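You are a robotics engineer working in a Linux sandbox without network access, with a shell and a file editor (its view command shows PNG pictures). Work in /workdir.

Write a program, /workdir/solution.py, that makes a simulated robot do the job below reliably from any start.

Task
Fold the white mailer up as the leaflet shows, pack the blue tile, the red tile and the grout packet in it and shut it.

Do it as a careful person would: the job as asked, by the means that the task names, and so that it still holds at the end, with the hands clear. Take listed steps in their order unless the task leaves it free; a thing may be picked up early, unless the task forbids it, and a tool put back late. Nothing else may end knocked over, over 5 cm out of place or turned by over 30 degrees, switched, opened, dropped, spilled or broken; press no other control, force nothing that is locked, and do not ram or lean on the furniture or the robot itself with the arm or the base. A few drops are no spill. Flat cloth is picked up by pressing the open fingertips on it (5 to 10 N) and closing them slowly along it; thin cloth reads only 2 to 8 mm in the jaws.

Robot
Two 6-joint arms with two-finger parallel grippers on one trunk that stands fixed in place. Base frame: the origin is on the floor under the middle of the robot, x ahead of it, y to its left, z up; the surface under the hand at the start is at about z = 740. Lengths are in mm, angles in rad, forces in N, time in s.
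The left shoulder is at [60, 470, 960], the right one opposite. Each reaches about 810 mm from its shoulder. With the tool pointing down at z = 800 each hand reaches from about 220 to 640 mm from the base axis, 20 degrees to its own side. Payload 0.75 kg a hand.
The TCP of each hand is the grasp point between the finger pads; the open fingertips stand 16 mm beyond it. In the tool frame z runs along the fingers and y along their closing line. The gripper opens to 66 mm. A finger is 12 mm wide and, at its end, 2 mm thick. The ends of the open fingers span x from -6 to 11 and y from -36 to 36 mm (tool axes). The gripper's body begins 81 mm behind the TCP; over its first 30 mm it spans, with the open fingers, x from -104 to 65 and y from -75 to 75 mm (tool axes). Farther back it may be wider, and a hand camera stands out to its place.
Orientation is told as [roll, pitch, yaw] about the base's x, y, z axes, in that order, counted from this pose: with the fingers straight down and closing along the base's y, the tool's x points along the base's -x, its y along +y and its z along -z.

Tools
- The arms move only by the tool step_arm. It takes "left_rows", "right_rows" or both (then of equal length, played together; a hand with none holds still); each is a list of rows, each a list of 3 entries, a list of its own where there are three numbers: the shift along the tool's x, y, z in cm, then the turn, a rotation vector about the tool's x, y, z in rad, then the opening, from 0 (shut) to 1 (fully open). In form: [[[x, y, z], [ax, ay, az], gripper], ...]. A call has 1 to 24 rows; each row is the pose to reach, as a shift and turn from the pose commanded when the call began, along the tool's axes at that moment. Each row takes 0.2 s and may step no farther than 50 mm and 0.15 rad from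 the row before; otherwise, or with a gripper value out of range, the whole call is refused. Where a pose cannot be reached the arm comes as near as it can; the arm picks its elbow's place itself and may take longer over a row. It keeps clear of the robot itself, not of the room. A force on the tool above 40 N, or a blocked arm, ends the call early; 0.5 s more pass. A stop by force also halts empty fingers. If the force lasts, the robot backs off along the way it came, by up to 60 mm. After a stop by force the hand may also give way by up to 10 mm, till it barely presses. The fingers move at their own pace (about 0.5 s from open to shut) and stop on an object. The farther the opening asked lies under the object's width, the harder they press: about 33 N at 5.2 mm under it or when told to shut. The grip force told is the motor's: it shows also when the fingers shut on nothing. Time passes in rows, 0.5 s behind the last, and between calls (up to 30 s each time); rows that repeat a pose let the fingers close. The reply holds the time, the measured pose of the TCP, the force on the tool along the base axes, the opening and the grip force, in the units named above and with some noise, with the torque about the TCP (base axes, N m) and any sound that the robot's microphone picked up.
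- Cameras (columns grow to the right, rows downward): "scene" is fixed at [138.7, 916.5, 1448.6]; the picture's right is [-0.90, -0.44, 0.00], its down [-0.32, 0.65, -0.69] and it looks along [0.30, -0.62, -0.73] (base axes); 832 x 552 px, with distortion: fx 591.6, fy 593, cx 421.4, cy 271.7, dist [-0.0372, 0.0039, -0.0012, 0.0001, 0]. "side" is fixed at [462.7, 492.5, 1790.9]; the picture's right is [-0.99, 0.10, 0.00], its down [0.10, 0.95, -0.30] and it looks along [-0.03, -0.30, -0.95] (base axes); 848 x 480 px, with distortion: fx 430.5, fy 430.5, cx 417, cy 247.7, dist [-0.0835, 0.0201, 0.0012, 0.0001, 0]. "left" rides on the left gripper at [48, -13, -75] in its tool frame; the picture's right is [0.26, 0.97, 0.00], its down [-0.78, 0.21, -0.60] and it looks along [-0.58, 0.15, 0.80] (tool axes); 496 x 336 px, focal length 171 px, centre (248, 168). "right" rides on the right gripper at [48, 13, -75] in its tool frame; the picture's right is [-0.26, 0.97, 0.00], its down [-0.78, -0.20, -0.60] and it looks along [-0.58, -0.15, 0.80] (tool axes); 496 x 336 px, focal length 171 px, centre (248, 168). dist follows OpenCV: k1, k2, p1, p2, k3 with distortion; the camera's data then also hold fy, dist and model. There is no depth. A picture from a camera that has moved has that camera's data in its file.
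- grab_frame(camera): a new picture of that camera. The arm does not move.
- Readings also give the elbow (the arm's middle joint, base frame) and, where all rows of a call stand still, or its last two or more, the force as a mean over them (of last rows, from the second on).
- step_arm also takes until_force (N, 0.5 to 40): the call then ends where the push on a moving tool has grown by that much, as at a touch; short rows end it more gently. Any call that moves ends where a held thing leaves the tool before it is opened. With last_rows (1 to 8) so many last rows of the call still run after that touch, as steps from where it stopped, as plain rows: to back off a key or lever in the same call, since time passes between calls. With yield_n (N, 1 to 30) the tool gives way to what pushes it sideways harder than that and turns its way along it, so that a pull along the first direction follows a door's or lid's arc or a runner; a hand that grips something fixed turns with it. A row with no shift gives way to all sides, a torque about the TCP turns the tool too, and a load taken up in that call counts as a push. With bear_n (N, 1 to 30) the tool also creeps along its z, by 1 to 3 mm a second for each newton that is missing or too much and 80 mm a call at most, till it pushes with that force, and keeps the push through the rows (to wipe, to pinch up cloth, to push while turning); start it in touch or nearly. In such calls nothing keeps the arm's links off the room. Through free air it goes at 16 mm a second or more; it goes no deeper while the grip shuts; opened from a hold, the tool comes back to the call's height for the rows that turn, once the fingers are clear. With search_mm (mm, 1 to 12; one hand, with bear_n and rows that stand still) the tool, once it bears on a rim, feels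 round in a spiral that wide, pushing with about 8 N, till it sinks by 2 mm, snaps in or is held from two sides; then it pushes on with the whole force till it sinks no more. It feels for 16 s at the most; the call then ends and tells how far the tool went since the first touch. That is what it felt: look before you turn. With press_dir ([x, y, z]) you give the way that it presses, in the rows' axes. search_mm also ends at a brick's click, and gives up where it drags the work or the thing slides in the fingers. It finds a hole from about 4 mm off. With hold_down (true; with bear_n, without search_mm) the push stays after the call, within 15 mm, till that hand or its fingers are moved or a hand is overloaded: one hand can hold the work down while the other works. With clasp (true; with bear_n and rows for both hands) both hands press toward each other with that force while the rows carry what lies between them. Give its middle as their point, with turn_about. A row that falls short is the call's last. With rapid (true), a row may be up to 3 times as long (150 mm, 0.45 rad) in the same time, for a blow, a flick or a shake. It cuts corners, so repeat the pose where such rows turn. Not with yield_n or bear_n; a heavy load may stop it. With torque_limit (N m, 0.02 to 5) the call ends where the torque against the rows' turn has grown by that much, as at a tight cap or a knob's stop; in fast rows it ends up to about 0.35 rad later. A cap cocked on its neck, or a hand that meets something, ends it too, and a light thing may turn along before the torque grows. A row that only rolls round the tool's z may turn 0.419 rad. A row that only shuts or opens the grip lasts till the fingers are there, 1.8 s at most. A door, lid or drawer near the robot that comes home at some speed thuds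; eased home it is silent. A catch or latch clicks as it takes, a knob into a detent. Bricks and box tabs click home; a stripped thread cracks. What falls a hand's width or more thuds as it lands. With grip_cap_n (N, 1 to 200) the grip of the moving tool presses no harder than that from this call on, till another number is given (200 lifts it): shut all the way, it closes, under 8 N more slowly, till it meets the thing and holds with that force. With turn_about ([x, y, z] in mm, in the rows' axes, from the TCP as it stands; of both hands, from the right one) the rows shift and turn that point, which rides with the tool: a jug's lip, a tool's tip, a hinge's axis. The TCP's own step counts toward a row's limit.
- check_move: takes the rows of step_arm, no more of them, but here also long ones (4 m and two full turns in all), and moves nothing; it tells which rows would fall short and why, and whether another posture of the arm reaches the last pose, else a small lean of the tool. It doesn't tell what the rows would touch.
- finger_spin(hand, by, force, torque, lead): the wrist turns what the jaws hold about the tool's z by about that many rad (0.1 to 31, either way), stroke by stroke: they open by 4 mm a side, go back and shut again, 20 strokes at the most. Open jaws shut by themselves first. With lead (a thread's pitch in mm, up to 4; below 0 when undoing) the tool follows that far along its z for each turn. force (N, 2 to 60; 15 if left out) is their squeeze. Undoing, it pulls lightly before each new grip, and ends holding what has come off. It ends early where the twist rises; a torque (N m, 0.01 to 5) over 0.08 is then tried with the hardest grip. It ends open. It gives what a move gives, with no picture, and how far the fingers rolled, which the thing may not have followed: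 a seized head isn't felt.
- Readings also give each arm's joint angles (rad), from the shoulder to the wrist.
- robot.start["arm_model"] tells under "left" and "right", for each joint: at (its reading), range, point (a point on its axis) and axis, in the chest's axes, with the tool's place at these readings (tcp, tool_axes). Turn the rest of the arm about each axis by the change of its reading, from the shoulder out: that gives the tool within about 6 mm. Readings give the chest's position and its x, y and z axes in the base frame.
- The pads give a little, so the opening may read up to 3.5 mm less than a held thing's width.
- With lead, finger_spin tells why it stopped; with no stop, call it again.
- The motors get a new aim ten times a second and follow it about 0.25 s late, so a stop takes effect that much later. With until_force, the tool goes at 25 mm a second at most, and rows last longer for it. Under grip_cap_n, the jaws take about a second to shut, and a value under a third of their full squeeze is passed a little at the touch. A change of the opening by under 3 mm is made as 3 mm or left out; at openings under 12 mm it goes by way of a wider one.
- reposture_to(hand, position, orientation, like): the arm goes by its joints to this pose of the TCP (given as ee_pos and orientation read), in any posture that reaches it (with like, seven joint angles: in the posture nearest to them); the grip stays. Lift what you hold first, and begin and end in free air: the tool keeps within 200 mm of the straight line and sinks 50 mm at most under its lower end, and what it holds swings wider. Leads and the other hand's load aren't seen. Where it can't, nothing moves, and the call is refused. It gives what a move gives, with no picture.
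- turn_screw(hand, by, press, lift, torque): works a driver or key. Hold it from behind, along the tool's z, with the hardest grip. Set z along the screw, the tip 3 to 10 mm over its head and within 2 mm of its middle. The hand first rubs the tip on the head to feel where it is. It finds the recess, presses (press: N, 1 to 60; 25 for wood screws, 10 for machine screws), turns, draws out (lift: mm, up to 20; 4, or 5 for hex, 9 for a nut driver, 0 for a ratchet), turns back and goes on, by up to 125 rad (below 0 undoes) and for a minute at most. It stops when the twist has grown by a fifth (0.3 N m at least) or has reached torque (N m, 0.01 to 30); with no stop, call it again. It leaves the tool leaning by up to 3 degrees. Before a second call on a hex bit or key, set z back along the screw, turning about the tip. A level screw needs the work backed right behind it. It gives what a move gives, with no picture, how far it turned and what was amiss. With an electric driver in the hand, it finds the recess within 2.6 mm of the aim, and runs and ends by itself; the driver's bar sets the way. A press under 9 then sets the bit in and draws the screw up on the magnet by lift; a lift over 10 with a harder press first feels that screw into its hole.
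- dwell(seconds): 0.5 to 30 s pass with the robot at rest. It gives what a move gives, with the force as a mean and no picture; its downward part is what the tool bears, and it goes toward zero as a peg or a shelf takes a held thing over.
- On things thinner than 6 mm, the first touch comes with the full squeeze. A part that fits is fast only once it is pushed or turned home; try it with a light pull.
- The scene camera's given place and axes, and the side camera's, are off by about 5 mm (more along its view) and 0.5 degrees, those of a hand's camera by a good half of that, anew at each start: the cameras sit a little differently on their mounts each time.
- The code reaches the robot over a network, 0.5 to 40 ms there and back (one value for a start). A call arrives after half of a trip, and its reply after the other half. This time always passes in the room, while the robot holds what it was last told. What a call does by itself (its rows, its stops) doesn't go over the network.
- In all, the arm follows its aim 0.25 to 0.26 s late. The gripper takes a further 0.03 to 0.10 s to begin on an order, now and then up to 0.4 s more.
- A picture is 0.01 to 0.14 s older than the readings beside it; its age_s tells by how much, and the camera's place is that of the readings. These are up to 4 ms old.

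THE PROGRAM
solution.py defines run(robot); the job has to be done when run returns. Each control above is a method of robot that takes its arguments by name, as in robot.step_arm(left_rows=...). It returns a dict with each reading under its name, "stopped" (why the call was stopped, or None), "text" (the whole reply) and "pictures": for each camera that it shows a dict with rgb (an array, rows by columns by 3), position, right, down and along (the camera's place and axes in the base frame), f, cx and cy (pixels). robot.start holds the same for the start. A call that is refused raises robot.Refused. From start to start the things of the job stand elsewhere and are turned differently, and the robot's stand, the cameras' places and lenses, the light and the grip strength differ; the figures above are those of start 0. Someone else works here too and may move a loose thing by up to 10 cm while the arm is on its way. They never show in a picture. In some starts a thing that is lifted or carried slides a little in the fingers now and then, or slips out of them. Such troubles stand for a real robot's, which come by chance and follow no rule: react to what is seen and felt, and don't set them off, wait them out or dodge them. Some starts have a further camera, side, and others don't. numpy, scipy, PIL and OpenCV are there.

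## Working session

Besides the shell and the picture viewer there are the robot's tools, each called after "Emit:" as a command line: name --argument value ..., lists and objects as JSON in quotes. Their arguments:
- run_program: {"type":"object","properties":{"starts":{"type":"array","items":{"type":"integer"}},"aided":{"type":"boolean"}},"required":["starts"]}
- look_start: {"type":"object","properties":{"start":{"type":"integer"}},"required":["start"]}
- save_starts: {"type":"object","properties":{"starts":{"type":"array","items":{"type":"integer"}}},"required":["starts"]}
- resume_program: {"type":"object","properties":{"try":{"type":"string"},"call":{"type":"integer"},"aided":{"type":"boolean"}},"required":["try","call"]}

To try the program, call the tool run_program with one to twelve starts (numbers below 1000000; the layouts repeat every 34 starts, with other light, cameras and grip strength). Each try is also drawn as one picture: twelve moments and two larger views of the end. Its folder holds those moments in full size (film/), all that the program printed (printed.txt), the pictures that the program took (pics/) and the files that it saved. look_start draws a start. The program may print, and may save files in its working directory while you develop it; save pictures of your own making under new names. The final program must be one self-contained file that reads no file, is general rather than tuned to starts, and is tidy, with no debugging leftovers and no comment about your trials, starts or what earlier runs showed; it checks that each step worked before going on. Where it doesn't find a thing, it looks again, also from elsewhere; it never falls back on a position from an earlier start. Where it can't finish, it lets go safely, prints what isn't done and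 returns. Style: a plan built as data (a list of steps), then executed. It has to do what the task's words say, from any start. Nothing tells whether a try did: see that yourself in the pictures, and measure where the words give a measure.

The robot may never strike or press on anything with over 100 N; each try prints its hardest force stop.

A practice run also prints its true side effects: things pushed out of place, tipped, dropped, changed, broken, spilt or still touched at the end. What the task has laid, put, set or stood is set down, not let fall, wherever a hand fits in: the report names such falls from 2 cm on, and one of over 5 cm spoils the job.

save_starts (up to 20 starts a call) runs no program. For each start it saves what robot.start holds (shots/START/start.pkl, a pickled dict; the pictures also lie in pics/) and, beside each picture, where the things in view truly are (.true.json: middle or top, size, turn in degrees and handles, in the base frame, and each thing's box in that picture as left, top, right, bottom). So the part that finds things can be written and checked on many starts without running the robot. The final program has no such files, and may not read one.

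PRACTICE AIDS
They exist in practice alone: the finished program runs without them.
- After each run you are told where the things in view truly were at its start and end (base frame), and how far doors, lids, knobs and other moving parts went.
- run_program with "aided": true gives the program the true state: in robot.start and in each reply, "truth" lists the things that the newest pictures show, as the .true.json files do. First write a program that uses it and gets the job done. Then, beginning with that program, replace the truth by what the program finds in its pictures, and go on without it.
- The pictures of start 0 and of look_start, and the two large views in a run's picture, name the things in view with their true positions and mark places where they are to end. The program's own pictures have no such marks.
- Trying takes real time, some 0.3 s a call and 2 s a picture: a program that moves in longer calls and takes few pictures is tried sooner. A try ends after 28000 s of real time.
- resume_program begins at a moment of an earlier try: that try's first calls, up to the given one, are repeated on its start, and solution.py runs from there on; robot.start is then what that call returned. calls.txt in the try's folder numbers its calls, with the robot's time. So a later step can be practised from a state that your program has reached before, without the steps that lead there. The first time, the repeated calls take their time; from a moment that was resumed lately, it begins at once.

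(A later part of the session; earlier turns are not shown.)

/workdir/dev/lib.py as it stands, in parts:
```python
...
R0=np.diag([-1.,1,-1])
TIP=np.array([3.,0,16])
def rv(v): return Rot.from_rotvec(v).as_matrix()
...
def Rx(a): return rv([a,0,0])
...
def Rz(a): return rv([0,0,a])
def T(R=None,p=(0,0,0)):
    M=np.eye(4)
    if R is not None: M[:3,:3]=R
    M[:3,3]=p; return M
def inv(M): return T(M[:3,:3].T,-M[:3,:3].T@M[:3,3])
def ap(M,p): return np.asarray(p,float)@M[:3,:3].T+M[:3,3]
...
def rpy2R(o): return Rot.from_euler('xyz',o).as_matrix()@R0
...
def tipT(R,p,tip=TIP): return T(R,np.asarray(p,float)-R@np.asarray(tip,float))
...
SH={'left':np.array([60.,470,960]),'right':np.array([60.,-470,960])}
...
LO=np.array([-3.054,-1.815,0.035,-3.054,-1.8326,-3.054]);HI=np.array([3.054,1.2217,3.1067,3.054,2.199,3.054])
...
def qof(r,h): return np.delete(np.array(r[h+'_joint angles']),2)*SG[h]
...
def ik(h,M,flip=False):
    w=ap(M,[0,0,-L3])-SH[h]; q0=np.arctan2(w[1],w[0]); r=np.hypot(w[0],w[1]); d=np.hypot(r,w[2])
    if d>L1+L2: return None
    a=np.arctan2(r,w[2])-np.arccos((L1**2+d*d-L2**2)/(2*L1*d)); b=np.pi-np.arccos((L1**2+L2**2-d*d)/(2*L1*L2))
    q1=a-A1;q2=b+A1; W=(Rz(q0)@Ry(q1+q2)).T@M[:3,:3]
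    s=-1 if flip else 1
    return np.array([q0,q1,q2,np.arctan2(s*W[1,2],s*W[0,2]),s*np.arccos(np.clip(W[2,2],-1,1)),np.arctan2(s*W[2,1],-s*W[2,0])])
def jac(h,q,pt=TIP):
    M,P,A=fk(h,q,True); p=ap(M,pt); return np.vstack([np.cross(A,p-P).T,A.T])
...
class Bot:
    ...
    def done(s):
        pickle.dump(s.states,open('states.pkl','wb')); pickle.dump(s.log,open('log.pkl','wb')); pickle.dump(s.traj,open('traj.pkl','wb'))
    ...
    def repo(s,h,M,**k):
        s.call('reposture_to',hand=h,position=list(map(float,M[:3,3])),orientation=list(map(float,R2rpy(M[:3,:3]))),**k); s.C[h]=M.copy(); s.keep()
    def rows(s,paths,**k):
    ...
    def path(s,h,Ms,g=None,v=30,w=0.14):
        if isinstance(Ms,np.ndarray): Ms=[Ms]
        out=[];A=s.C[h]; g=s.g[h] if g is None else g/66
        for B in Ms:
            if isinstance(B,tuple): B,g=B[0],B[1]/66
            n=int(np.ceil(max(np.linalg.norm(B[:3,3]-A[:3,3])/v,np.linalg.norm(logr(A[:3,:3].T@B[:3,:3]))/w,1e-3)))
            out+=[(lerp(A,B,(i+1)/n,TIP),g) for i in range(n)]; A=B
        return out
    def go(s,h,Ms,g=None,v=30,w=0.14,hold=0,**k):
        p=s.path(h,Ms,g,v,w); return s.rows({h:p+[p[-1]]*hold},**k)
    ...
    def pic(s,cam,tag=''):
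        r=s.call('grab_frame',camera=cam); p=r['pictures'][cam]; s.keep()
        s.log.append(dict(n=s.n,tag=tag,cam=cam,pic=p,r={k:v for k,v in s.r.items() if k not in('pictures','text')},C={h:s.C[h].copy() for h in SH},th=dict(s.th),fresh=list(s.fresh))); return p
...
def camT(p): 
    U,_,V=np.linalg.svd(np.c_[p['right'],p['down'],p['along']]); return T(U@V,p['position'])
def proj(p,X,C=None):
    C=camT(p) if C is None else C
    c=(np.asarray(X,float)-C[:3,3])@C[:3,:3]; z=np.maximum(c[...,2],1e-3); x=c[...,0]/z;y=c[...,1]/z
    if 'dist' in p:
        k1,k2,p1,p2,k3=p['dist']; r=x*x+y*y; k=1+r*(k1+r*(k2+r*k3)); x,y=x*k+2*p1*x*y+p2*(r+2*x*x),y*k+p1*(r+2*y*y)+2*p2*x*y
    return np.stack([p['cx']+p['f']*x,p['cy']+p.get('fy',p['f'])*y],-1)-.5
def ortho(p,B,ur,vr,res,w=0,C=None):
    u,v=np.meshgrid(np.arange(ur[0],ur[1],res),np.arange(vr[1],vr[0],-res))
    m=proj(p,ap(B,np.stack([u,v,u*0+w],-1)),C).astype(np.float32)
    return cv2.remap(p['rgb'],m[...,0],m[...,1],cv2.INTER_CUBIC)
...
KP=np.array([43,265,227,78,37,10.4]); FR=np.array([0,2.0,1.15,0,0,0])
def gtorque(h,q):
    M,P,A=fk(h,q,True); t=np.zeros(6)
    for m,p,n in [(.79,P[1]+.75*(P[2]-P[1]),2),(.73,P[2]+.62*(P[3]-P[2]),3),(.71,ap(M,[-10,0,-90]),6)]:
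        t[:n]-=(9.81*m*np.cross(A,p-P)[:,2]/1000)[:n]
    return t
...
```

View /workdir/view/sheet.png

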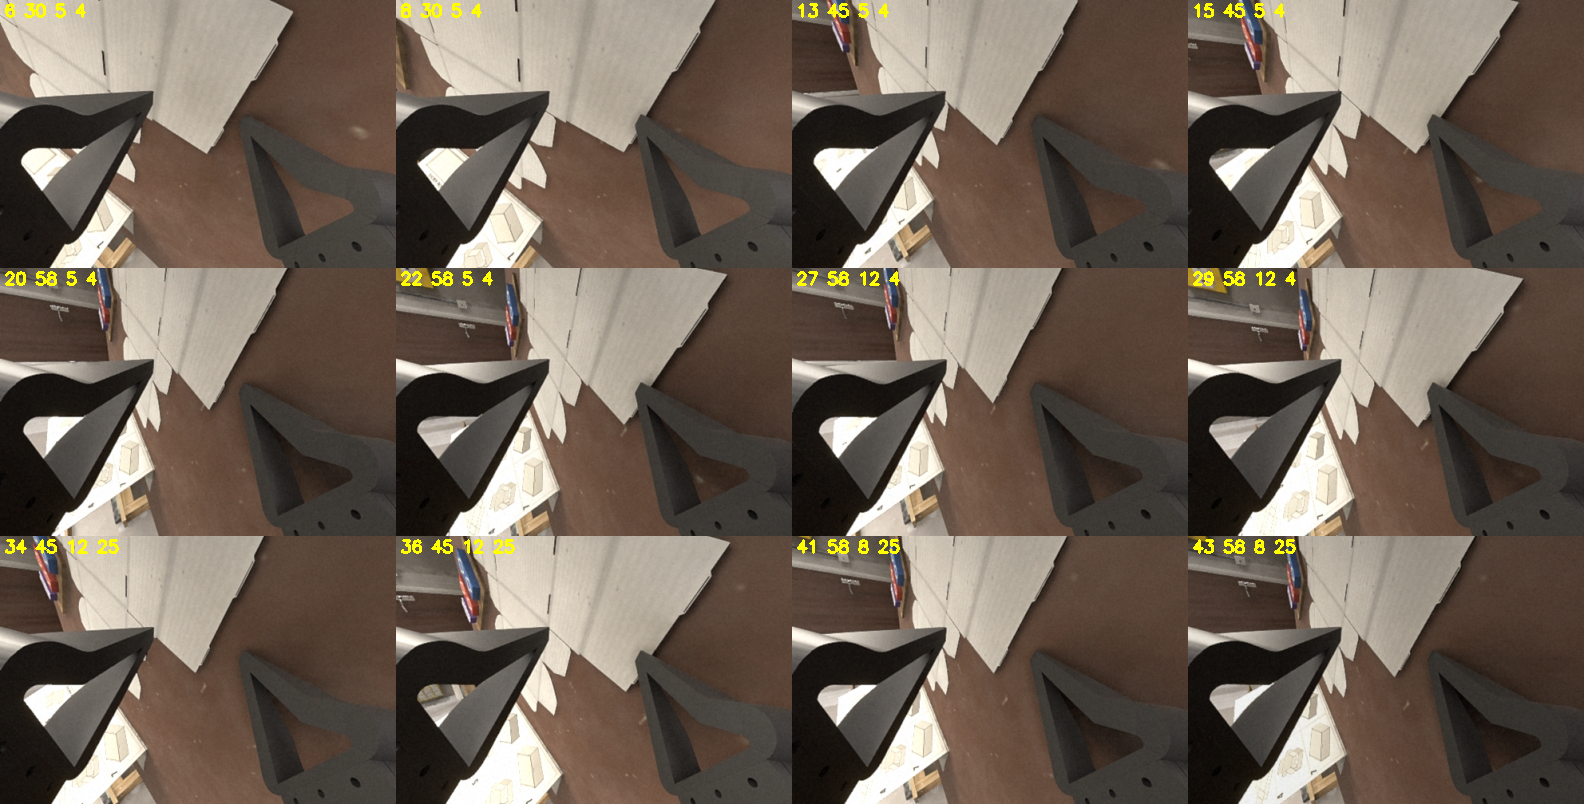

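```bash
cd /workdir; cat > dev/exp.py <<'E'
from lib import *
def run(robot):
    b=Bot(robot)
    try: main(b)
    finally: b.done()
def main(b):
    rng=np.random.default_rng(2)
    b.repo('right',T(R0,[350,-250,1000]))
    b.repo('left',T(R0,[380,300,980]))
    # look at the left gripper with the right camera
    for g in (66,0):
      for yaw in (0,90,180 if g else -90):
        b.go('left',T(Rz(-yaw*D)@R0,[380,120,860]),g=g,hold=3)
        b.go('right',T(Rx(50*D)@Rz(90*D)@R0,[380,-30,930]),g=66,hold=3); b.pic('right',f'{g} {yaw}')
    b.go('right',T(R0,[350,-250,950])); b.go('left',T(R0,[380,300,950]))
    for i in range(50):
        ps={}
        for h,sg in (('left',1),('right',-1)):
            while 1:
                if i%2==0:
                    p=[rng.uniform(280,560),sg*rng.uniform(130,650),rng.uniform(810,980)]
                    R=rv([rng.uniform(-1,1),rng.uniform(-.8,.6),0])@Rz(rng.uniform(-2,2))@R0
                else:
                    p=ap(b.C[h],TIP)+rng.normal(0,8,3); R=rv(rng.normal(0,.03,3))@b.C[h][:3,:3]
                M=tipT(R,p); pa=b.path(h,M); Q=[ik(h,X) for X,_ in pa]
                if all(q is not None and (q>LO+.05).all() and (q<HI-.05).all() and q[4]>.3 and abs(q[3])<1.8 for q in Q) and 280<ap(M,[0,0,-150])[0]<600 and (len(Q)<2 or np.abs(np.diff(Q,axis=0)).max()<.5): break
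            ps[h]=pa+[pa[-1]]*4
        b.rows(ps)
E
```

```text
(no output)
```

Emit:
run_program --starts '[1]' --aided true

```text
start 1: the program ran to its end; ended at 190 s after 76 calls; force stops 0; side effects: none; picture: runs/006_start1/film.png
truly, at the start (base frame, mm): white mailer middle [390.0, 321.0, 741.0], turned -90.0 degrees; blue tile middle [459.0, 5.0, 757.0], turned -127.0 degrees; white mailer inside top [394.0, 321.0, 742.0], turned -90.0 degrees; red tile middle [525.0, -48.0, 757.0], turned -127.0 degrees; grout packet middle [591.0, -101.0, 758.0], turned -132.0 degrees; white mailer front wall middle [296.0, 321.0, 741.0], turned to 0.0 degrees (shut 90.0, open 0.0); white mailer right outer wall middle [390.0, 191.0, 741.0], turned to 0.0 degrees (shut 90.0, open 0.0); white mailer back wall middle [486.0, 320.0, 741.0], turned to -0.0 degrees (shut 90.0, open 0.0); white mailer right front ear middle [296.0, 201.0, 741.0], turned to -0.0 degrees (shut 90.0, open 0.0); white mailer right back ear middle [483.0, 200.0, 741.0], turned to 0.0 degrees (shut 90.0, open 0.0); white mailer right wall top middle [390.0, 155.0, 741.0], turned to 0.0 degrees (shut 90.0, open 0.0); white mailer left outer wall middle [391.0, 451.0, 741.0], turned to -0.0 degrees (shut 90.0, open 0.0); white mailer right inner wall middle [389.0, 119.0, 741.0], turned to 0.0 degrees (shut 90.0, open 0.0); white mailer left front ear middle [298.0, 442.0, 741.0], turned to -0.0 degrees (shut 90.0, open 0.0); white mailer left back ear middle [485.0, 441.0, 741.0], turned to 0.0 degrees (shut 90.0, open 0.0); white mailer lid middle [579.0, 320.0, 741.0], turned to 0.0 degrees (shut 90.0, open 0.0)
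truly, at the end (base frame, mm): white mailer middle [390.0, 321.0, 741.0], turned -90.0 degrees; blue tile middle [459.0, 5.0, 757.0], turned -127.0 degrees; white mailer inside top [394.0, 321.0, 742.0], turned -90.0 degrees; red tile middle [525.0, -48.0, 757.0], turned -127.0 degrees; grout packet middle [591.0, -101.0, 758.0], turned -132.0 degrees; white mailer back wall middle [486.0, 320.0, 741.0], turned to -0.0 degrees (shut 90.0, open 0.0); white mailer left back ear middle [485.0, 441.0, 741.0], turned to 0.0 degrees (shut 90.0, open 0.0); white mailer left outer wall middle [391.0, 451.0, 741.0], turned to -0.0 degrees (shut 90.0, open 0.0); white mailer lid middle [579.0, 320.0, 741.0], turned to 0.0 degrees (shut 90.0, open 0.0); white mailer left lid wing middle [581.0, 433.0, 741.0], turned to 0.0 degrees (shut 90.0, open 0.0); white mailer right back ear middle [483.0, 200.0, 741.0], turned to 0.0 degrees (shut 90.0, open 0.0); white mailer left wall top middle [391.0, 487.0, 741.0], turned to 0.0 degrees (shut 90.0, open 0.0); white mailer front wall middle [296.0, 321.0, 741.0], turned to 0.0 degrees (shut 90.0, open 0.0); white mailer right outer wall middle [390.0, 191.0, 741.0], turned to 0.0 degrees (shut 90.0, open 0.0); white mailer left inner wall middle [391.0, 523.0, 741.0], turned to 0.0 degrees (shut 90.0, open 0.0); white mailer left front ear middle [298.0, 442.0, 741.0], turned to -0.0 degrees (shut 90.0, open 0.0)
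truly, parts that move: white mailer front wall turns from 90 (shut) to 0 (open) degrees: 0 at the start, 0 to 0 on the way, 0 at the end; white mailer right outer wall turns from 90 (shut) to 0 (open) degrees: 0 at the start, 0 to 0 on the way, 0 at the end; white mailer back wall turns from 90 (shut) to 0 (open) degrees: -0 at the start, -0 to -0 on the way, -0 at the end; white mailer right front ear turns from 90 (shut) to 0 (open) degrees: -0 at the start, -0 to -0 on the way, -0 at the end; white mailer right back ear turns from 90 (shut) to 0 (open) degrees: 0 at the start, 0 to 0 on the way, 0 at the end; white mailer right wall top turns from 90 (shut) to 0 (open) degrees: 0 at the start, 0 to 0 on the way, 0 at the end; white mailer left outer wall turns from 90 (shut) to 0 (open) degrees: -0 at the start, -0 to -0 on the way, -0 at the end; white mailer right inner wall turns from 90 (shut) to 0 (open) degrees: 0 at the start, 0 to 0 on the way, 0 at the end
```

```bash
cd /workdir; ./last 3 1.2
```

```text
08:22
```

View /workdir/view/sheet.png

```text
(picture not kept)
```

```bash
cd /workdir/dev; cat > t2.py <<'E'
from lib import *
from scipy.optimize import least_squares
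L=pickle.load(open('/workdir/runs/006_start1/log.pkl','rb'))
ims=[]
for e,pl,off in [(L[3],'x',0),(L[4],'y',0),(L[1],'y',0)]:
    M=T(rpy2R(e['r']['left_orientation']),e['r']['left_ee_pos'])
    A=M@T(np.c_[[1,0,0],[0,0,-1],[0,1,0]] if pl=='x' else np.c_[[0,1,0],[0,0,-1],[-1,0,0]])
    o=ortho(e['pic'],A,(-120,100),(-40,260),.4,off)[:,:,::-1].copy()
    for u in range(-100,101,20): cv2.line(o,(int((u+120)*2.5),0),(int((u+120)*2.5),750),(0,200,0) if u else (0,0,255),1) if u%40==0 else None
    for v in range(0,260,40): cv2.line(o,(0,int((260-v)*2.5)),(550,int((260-v)*2.5)),(0,200,0) if v else (0,0,255),1)
    ims.append(o)
cv2.imwrite('/workdir/view/a.png',np.hstack(ims))
L=pickle.load(open('/workdir/runs/004_start1/log.pkl','rb'))
m=[np.median([e['pic']['rgb'] for e in L[k:36:3]],0) for k in range(3)]
cv2.imwrite('/workdir/view/b.png',np.vstack([cv2.resize(np.clip(255*(x[90:336,:,::-1]/200)**.7,0,255).astype(np.uint8),None,fx=3,fy=3,interpolation=cv2.INTER_CUBIC) for x in (m[0],m[2])]))
tr=pickle.load(open('/workdir/runs/006_start1/traj.pkl','rb'))
np.set_printoptions(precision=4)
for h in SH:
    data=[]
    for ps,r in tr:
        if h in ps:
            Q=np.array([ik(h,M) for M,_ in ps[h]]); G=np.array([gtorque(h,q) for q in Q])
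            data.append((Q,G,ik(h,T(rpy2R(r[h+'_orientation']),r[h+'_ee_pos'])),len(Q)>3 and np.allclose(Q[-1],Q[-4]),r))
    for j in range(6):
        def res(x):
            o=[];s=data[0][0][0,j]
            for Q,G,qm,ok,r in data:
                for q,g in zip(Q[:,j],G[:,j]):
                    c=q+x[0]*g/KP[j]+x[2]; f=x[1]+x[3]*abs(g)/KP[j]; s=np.clip(s,c-f,c+f)
                if ok:o.append(s-qm[j])
            return np.array(o[1:])
        s=least_squares(res,[.6,.005,0,0],loss='soft_l1',f_scale=.002); print(h,j,s.x,np.std(s.fun).round(5),np.median(abs(s.fun)).round(5))
    X=[];Y=[]
    for Q,G,qm,ok,r in data:
        if ok:
            J=jac(h,qm,np.zeros(3)); t=J[:3].T@r[h+'_wrist_force']/1000+J[3:].T@r[h+'_ft_torque']; Y.append(t); X.append([qm-Q[-1],G[-1]])
    X=np.array(X);Y=np.array(Y)
    for j in range(6):
        A=np.c_[X[:,:,j],np.ones(len(X))];c=np.linalg.lstsq(A,Y[:,j],rcond=None)[0]; print('  tq',j,c,np.std(A@c-Y[:,j]).round(3),np.std(Y[:,j]).round(3))
E
python3 t2.py
```

```text
left 0 [ 0.6    -0.0504  0.0506  0.    ] 0.00193 0.00123
left 1 [ 0.763   0.0013 -0.0002  0.4623] 0.00233 0.00175
left 2 [-0.2161  0.0076  0.0082 -0.1179] 0.00356 0.00239
left 3 [0.7155 0.0018 0.0001 0.3219] 0.00321 0.00226
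left 4 [ 0.2955  0.0039  0.0003 -0.0899] 0.00287 0.00181
left 5 [ 0.918   0.0033  0.0004 -0.551 ] 0.00367 0.00189
  tq 0 [-108.7618    0.       -0.2364] 0.884 0.908
  tq 1 [30.8707  0.0247 -0.3268] 0.826 0.88
  tq 2 [266.4905   0.3868  -2.3439] 1.154 2.113
  tq 3 [-4.6633  0.4975  0.0913] 0.273 0.31
  tq 4 [-190.8274    1.8533    0.398 ] 1.318 1.529
  tq 5 [-0.1636  0.1207  0.0047] 0.045 0.045
right 0 [ 0.6     0.0011 -0.      0.    ] 0.00198 0.00146
right 1 [0.5514 0.0006 0.0046 0.5132] 0.00215 0.00123
right 2 [ 0.5597  0.0095 -0.0003 -0.2154] 0.00339 0.00237
right 3 [ 0.6462  0.0038  0.0004 -0.4322] 0.00374 0.00156
right 4 [ 0.1149  0.0015 -0.0006  0.1029] 0.00266 0.00213
right 5 [ 0.4431  0.0009 -0.0001  0.4879] 0.00467 0.00237
  tq 0 [37.5833  0.      0.0462] 0.826 0.831
  tq 1 [16.4228  0.0717 -0.3231] 0.659 0.685
  tq 2 [323.1364  -1.1174   0.9472] 0.897 2.477
  tq 3 [-0.375   0.4573  0.0128] 0.286 0.317
  tq 4 [-257.9504    1.1333    0.0871] 1.413 1.685
  tq 5 [ 0.4445 -0.1167 -0.0035] 0.041 0.041
```

View /workdir/view/a.png

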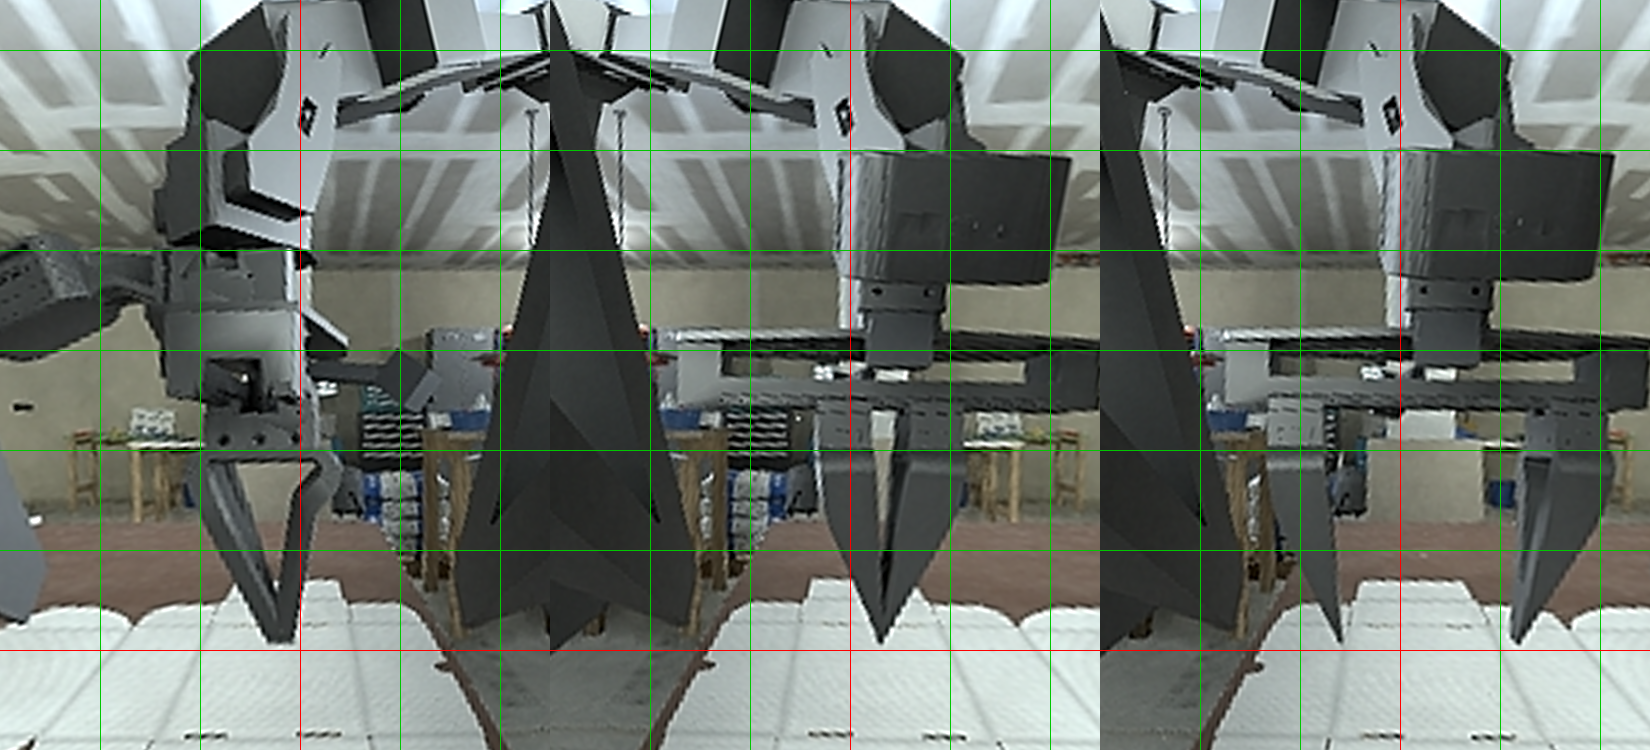

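View /workdir/view/b.png

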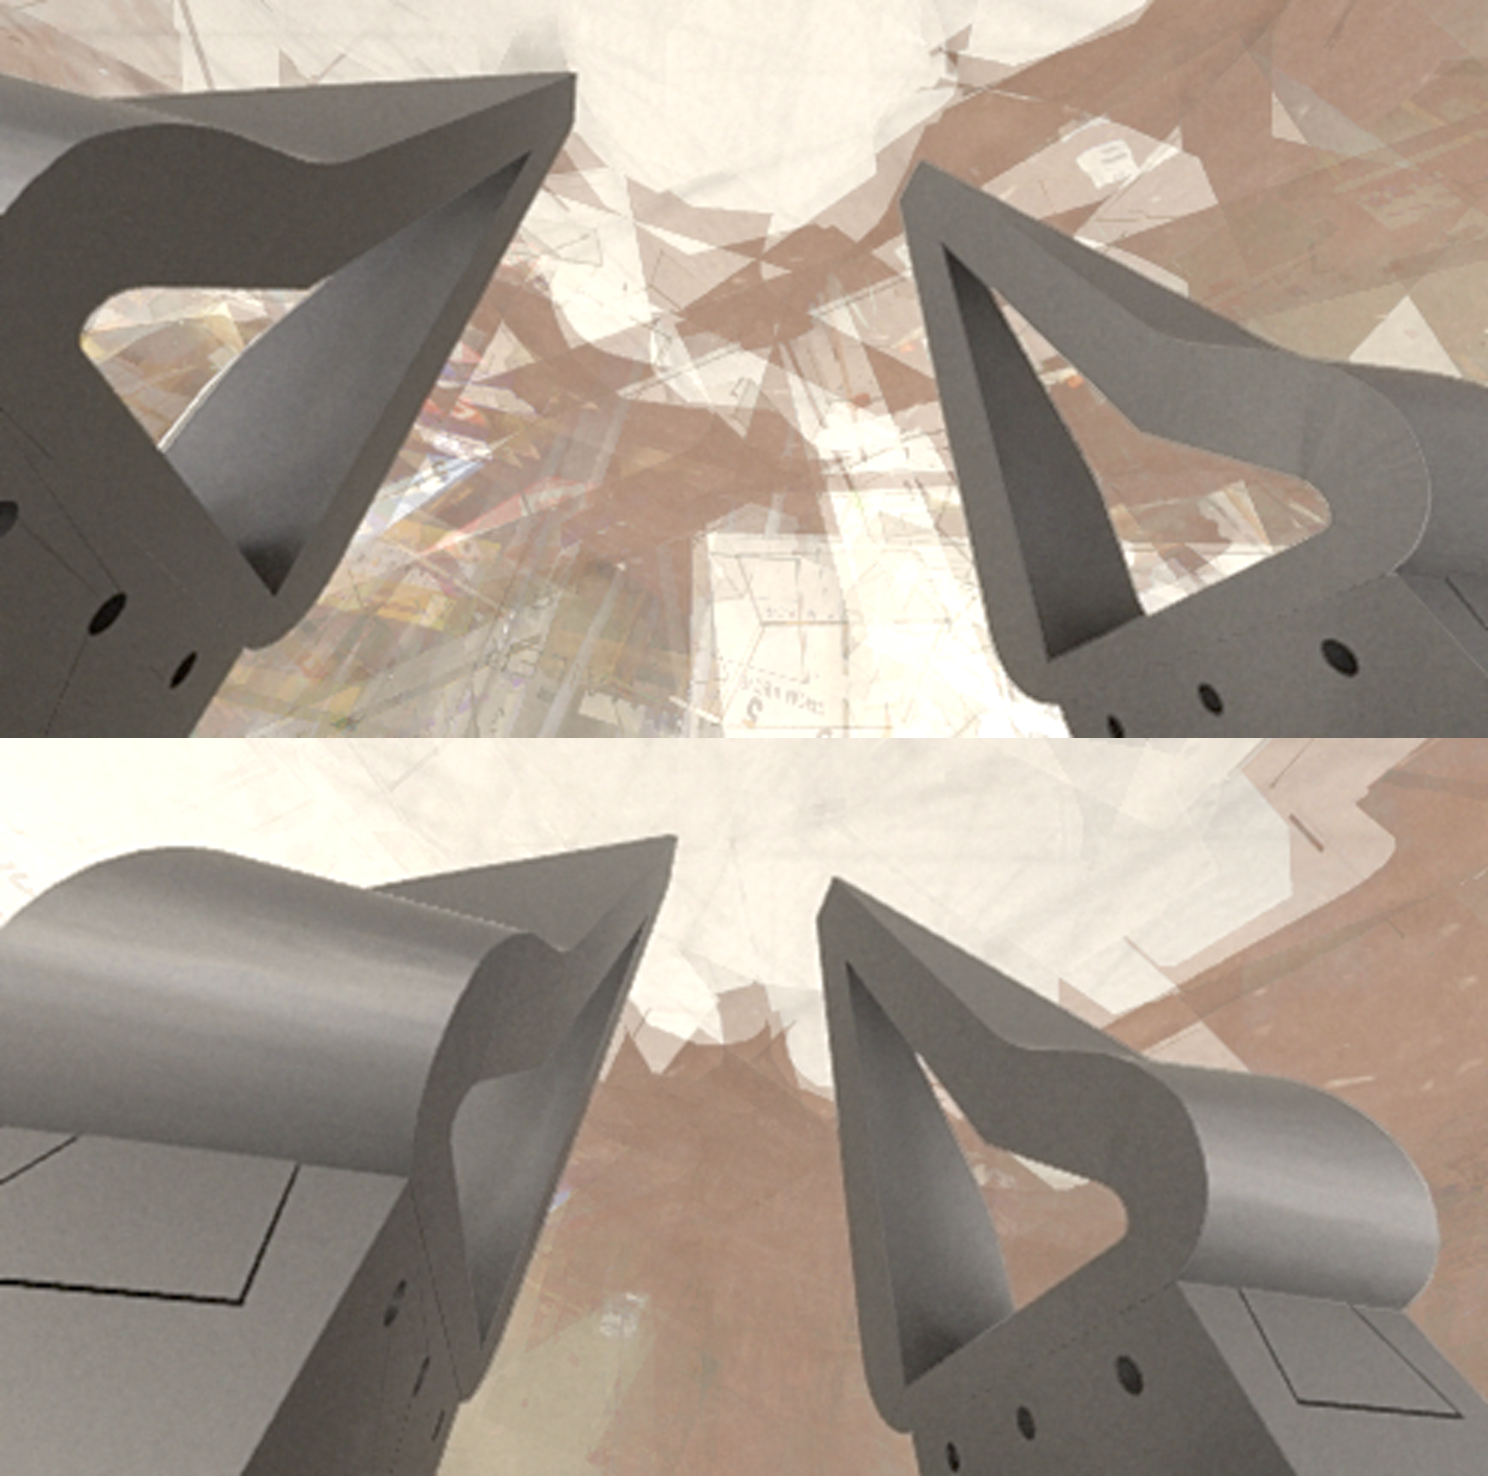

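```bash
cd /workdir/dev; cat > t3.py <<'E'
from lib import *
from scipy.optimize import least_squares
tr=pickle.load(open('/workdir/runs/006_start1/traj.pkl','rb'))
h='left'
for ps,r in tr[-26:]:
    Q=np.array([ik(h,M) for M,_ in ps[h]])
    if len(Q)>5 and np.allclose(Q[-1],Q[-4]) or len(Q)==5:
        qm=ik(h,T(rpy2R(r[h+'_orientation']),r[h+'_ee_pos']))
        k=max([i for i in range(len(Q)) if not np.allclose(Q[i],Q[-1])],default=-1)
        print(((qm-Q[-1])*1e3).round(),((Q[-1]-(Q[k] if k>=0 else qp))*1e3).round(),(gtorque(h,qm)/KP*1e3).round(),((qof(r,h)-qm)*1e3).round())
    qp=Q[-1]
L=pickle.load(open('/workdir/runs/004_start1/log.pkl','rb'))
X=[inv(T(rpy2R(e['r']['left_orientation']),e['r']['left_ee_pos']))@camT(e['pic']) for e in L[:36]]
np.set_printoptions(precision=4)
print(np.mean(X,0),np.std(X,0)[:3,3]); C=np.mean(X,0); p=L[0]['pic']
np.set_printoptions(precision=1)
# (66 -y finger),(66 +y),(30 -y),(30 +y)
pts={'tip+':[(576,73),(921,161),(677,836),(835,877)],'tip-':[(574,130),(901,202),(670,879),(816,918)],'hole tip':[(530,152),(944,244),(644,916),(847,961)],
'hole base':[(275,596),(1047,659),(482,1350),(904,1385)],'screw2':[(107,613),(1210,699),(421,1375),(1026,1422)],'screw3':[(183,670),(1116,728),None,(954,1452)],'screw1':[(3,520),(1339,658),(396,1302),(1129,1375)],
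'knee':[None,(1395,573),(411,1177),(1179,1282)],'heel':[(246,648),(1058,704),(461,1402),(912,1431)],'kneeout':[None,None,None,(1406,1309)]}
off=[(-1,66),(1,66),(-1,30),(1,30)]
def res(x):
    Cc=C@T(rv(x[3:6]),x[:3]);o=[]
    for i,v in enumerate(pts.values()):
        P=x[6+3*i:9+3*i]
        for (s,g),px,dy in zip(off,v,[0,0,738,738]):
            if px: o+=list(proj(p,[P[0],s*(P[1]+g/2),P[2]],Cc)-[(px[0]+.5)/3-.5,(px[1]-dy+.5)/3-.5+90])
    return np.r_[o,x[3:6]/.01,x[8]-16,x[11]-16,x[6]+x[9]-6,x[-3]-x[-9],x[-1]-x[-7]]
s=least_squares(res,np.r_[np.zeros(6),np.tile([0,0,-10.],len(pts))]); print(s.x[:3],s.x[3:6]/D,np.std(s.fun))
for i,n in enumerate(pts): print(n,s.x[6+3*i:9+3*i])
E
python3 t3.py
```

```text
Traceback (most recent call last):
  File "/workdir/dev/t3.py", line 10, in <module>
    print(((qm-Q[-1])*1e3).round(),((Q[-1]-(Q[k] if k>=0 else qp))*1e3).round(),(gtorque(h,qm)/KP*1e3).round(),((qof(r,h)-qm)*1e3).round())
                                                              ^^
NameError: name 'qp' is not defined. Did you mean: 'np'?
```

```bash
cd /workdir/dev; sed -i "s/^h='left'/h='left';qp=np.zeros(6)/" t3.py; python3 t3.py
```

```text
[-1. 22. -3. -6.  6.  6.] [ 285.   80. 2160.  268.  412.  988.] [ 0. 18. 13. -0. 10.  3.] [-0. -1. -0.  2. -0.  1.]
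[ 1. 13.  5.  2.  1.  6.] [ 23.  45. -62. -45.  49. -89.] [ 0. 31. 13.  0. -4.  0.] [-1.  2. -3.  1.  1.  1.]
[ 1. 37. -2.  2.  5. -5.] [ 23. -47. 119. -46. -81.  77.] [ 0. 30. 13.  1. -4.  0.] [-0.  1. -1.  0.  1.  1.]
[ 1. 10.  9. -4.  0. -4.] [-47.  37. -93.   7.  34.   9.] [ 0. 29. 16.  1.  4. -1.] [ 0.  2. -3. -1.  4.  2.]
[ 0. 11. -3.  2.  7. -3.] [ 16.  -0.  22.  -7. -16.  15.] [ 0. 29. 16.  1.  4. -1.] [-1.  0. -0. -0.  1.  1.]
[ 5. 30. -7. -9.  3.  2.] [ -2. -13. 104.  95. -55.  24.] [  0.  21.   9.  -4. -12.  -1.] [-1. -0.  1.  1. -1. -1.]
[ 0. 20. 10.  2.  1. -4.] [ 22.   9. -25. -31. -24.  36.] [  0.  21.   9.  -4. -11.  -1.] [-1.  0.  1.  1. -1.  1.]
[-2.  6. 12.  3. -5.  2.] [ 42.   9. -61. -17.  21. -57.] [ 0. 24. 12. -5. -7.  1.] [-0.  1. -3. -0.  2.  0.]
[ 1. 32. -4. -5.  4.  6.] [  1. -37.  72.   6. -78. -59.] [ 0. 24. 12. -4. -7.  1.] [-1.  1.  1.  2.  0. -0.]
[-3. 12.  7. -4. -3.  4.] [ -27.  133. -215.   18.  108.  -69.] [  0.  33.  13.  -6. -10.   5.] [ 1. -1.  0. -2. -1. -1.]
[-1.  6. 19. -3. -9. -2.] [ -2.  40. -81.   1.  78.  54.] [  0.  33.  13.  -6. -10.   5.] [ 1.  0.  1. -0.  2. -0.]
[-1. 31.  4. -4. -1.  5.] [ -35.    7.  -26.  -15.   21. -150.] [  0.  32.  12.  -5. -13.   3.] [-1. -0.  0. -0.  0.  0.]
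[-1. 38.  3. -2. -4.  3.] [ 18. -31.  78. -58. -67. -61.] [  0.  32.  12.  -5. -13.   3.] [-0. -1.  1. -1.  0.  0.]
[  2.   4.  15.   5. -10.  -3.] [  74.  102. -109.  -33.  144.   79.] [  0.  27.  10.   4. -13.  -3.] [-0.  1. -1. -1.  1.  1.]
[-3.  5. 15.  4. -5. -1.] [  6.  37. -24.  -3.  -7.  -2.] [  0.  28.  10.   4. -14.  -3.] [-1.  2. -1.  0.  2.  0.]
[ 3. 25. -2. -5.  5.  5.] [-49. -43.  47.  74. -65.  12.] [ 0. 16. 14. -1.  6.  2.] [ 1. -0.  0. -0. -0. -1.]
[ 2.  4.  1. -7.  1.  7.] [-29.  20.  16.  63. -29. -94.] [ 0. 16. 14. -1.  6.  2.] [ 0.  0. -1.  0.  2.  2.]
[-4.  3.  5. 14. -5. -7.] [130. 103.  -9. -19. 153. 164.] [  0.  12.   8.   5. -14.   2.] [-1. -1.  0. -1. -3.  1.]
[ 1. -0. 11.  8. -7.  3.] [ -4.  16. -37. -25.  32. -40.] [  0.  13.   9.   5. -14.   2.] [-0.  0.  0. -0. -1.  2.]
[ 0. 10. 10.  3. -4.  3.] [  -5.   96. -179.   63.   56.  -45.] [ 0. 30. 14.  5. -4.  2.] [ 0. -2. -0.  0. -3.  0.]
[ -1.   5.   6.  10. -10.  -5.] [ 38.   8.  33. -48.  51.  59.] [ 0. 30. 13.  5. -6.  1.] [ 0.  2. -4.  1.  2.  1.]
[  2.  10.  18.  -4. -10.   4.] [-101.   18.  -27.  105.  117. -129.] [ 0. 23. 14. -3. -3. -0.] [-0.  1.  1.  1.  0. -1.]
[-1. 17. 10.  1. -1. -1.] [ 27.  -7.   4. -72.  -5.  66.] [ 0. 23. 14. -3. -3. -0.] [ 0.  1.  0.  0. -1.  1.]
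[-2.  8.  6.  8.  1. -2.] [   8.   44.   -3. -114.   26.   76.] [ 0. 25. 12.  5. -8. -2.] [-1. -1.  1.  1. -1.  2.]
[ 3. 21.  1.  2.  1.  2.] [-10. -13.  25.   2. -27. -35.] [ 0. 25. 12.  5. -8. -2.] [-1. -1. -1.  1. -0. -1.]
[[  0.256   -0.7754  -0.5773  47.992 ]
 [  0.9667   0.2056   0.1525 -12.79  ]
 [  0.0005  -0.5971   0.8022 -73.7349]
 [  0.       0.       0.       1.    ]] [0.323  0.3486 0.192 ]
[-0.9  1.3  1.9] [-0.   0.1  0. ] 0.5062821953989799
tip+ [ 7.8  0.3 16.1]
tip- [-1.8 -0.  15.9]
hole tip [ 0.9  2.5 -1.4]
hole base [-18.1   7.4 -55. ]
screw2 [ -0.8   8.2 -61.5]
screw3 [-12.9   8.2 -61.5]
screw1 [ 11.2   8.1 -61.4]
knee [ 18.5   8.1 -58.5]
heel [-19.6   7.9 -58.5]
kneeout [ 18.6  27.2 -58.4]
```

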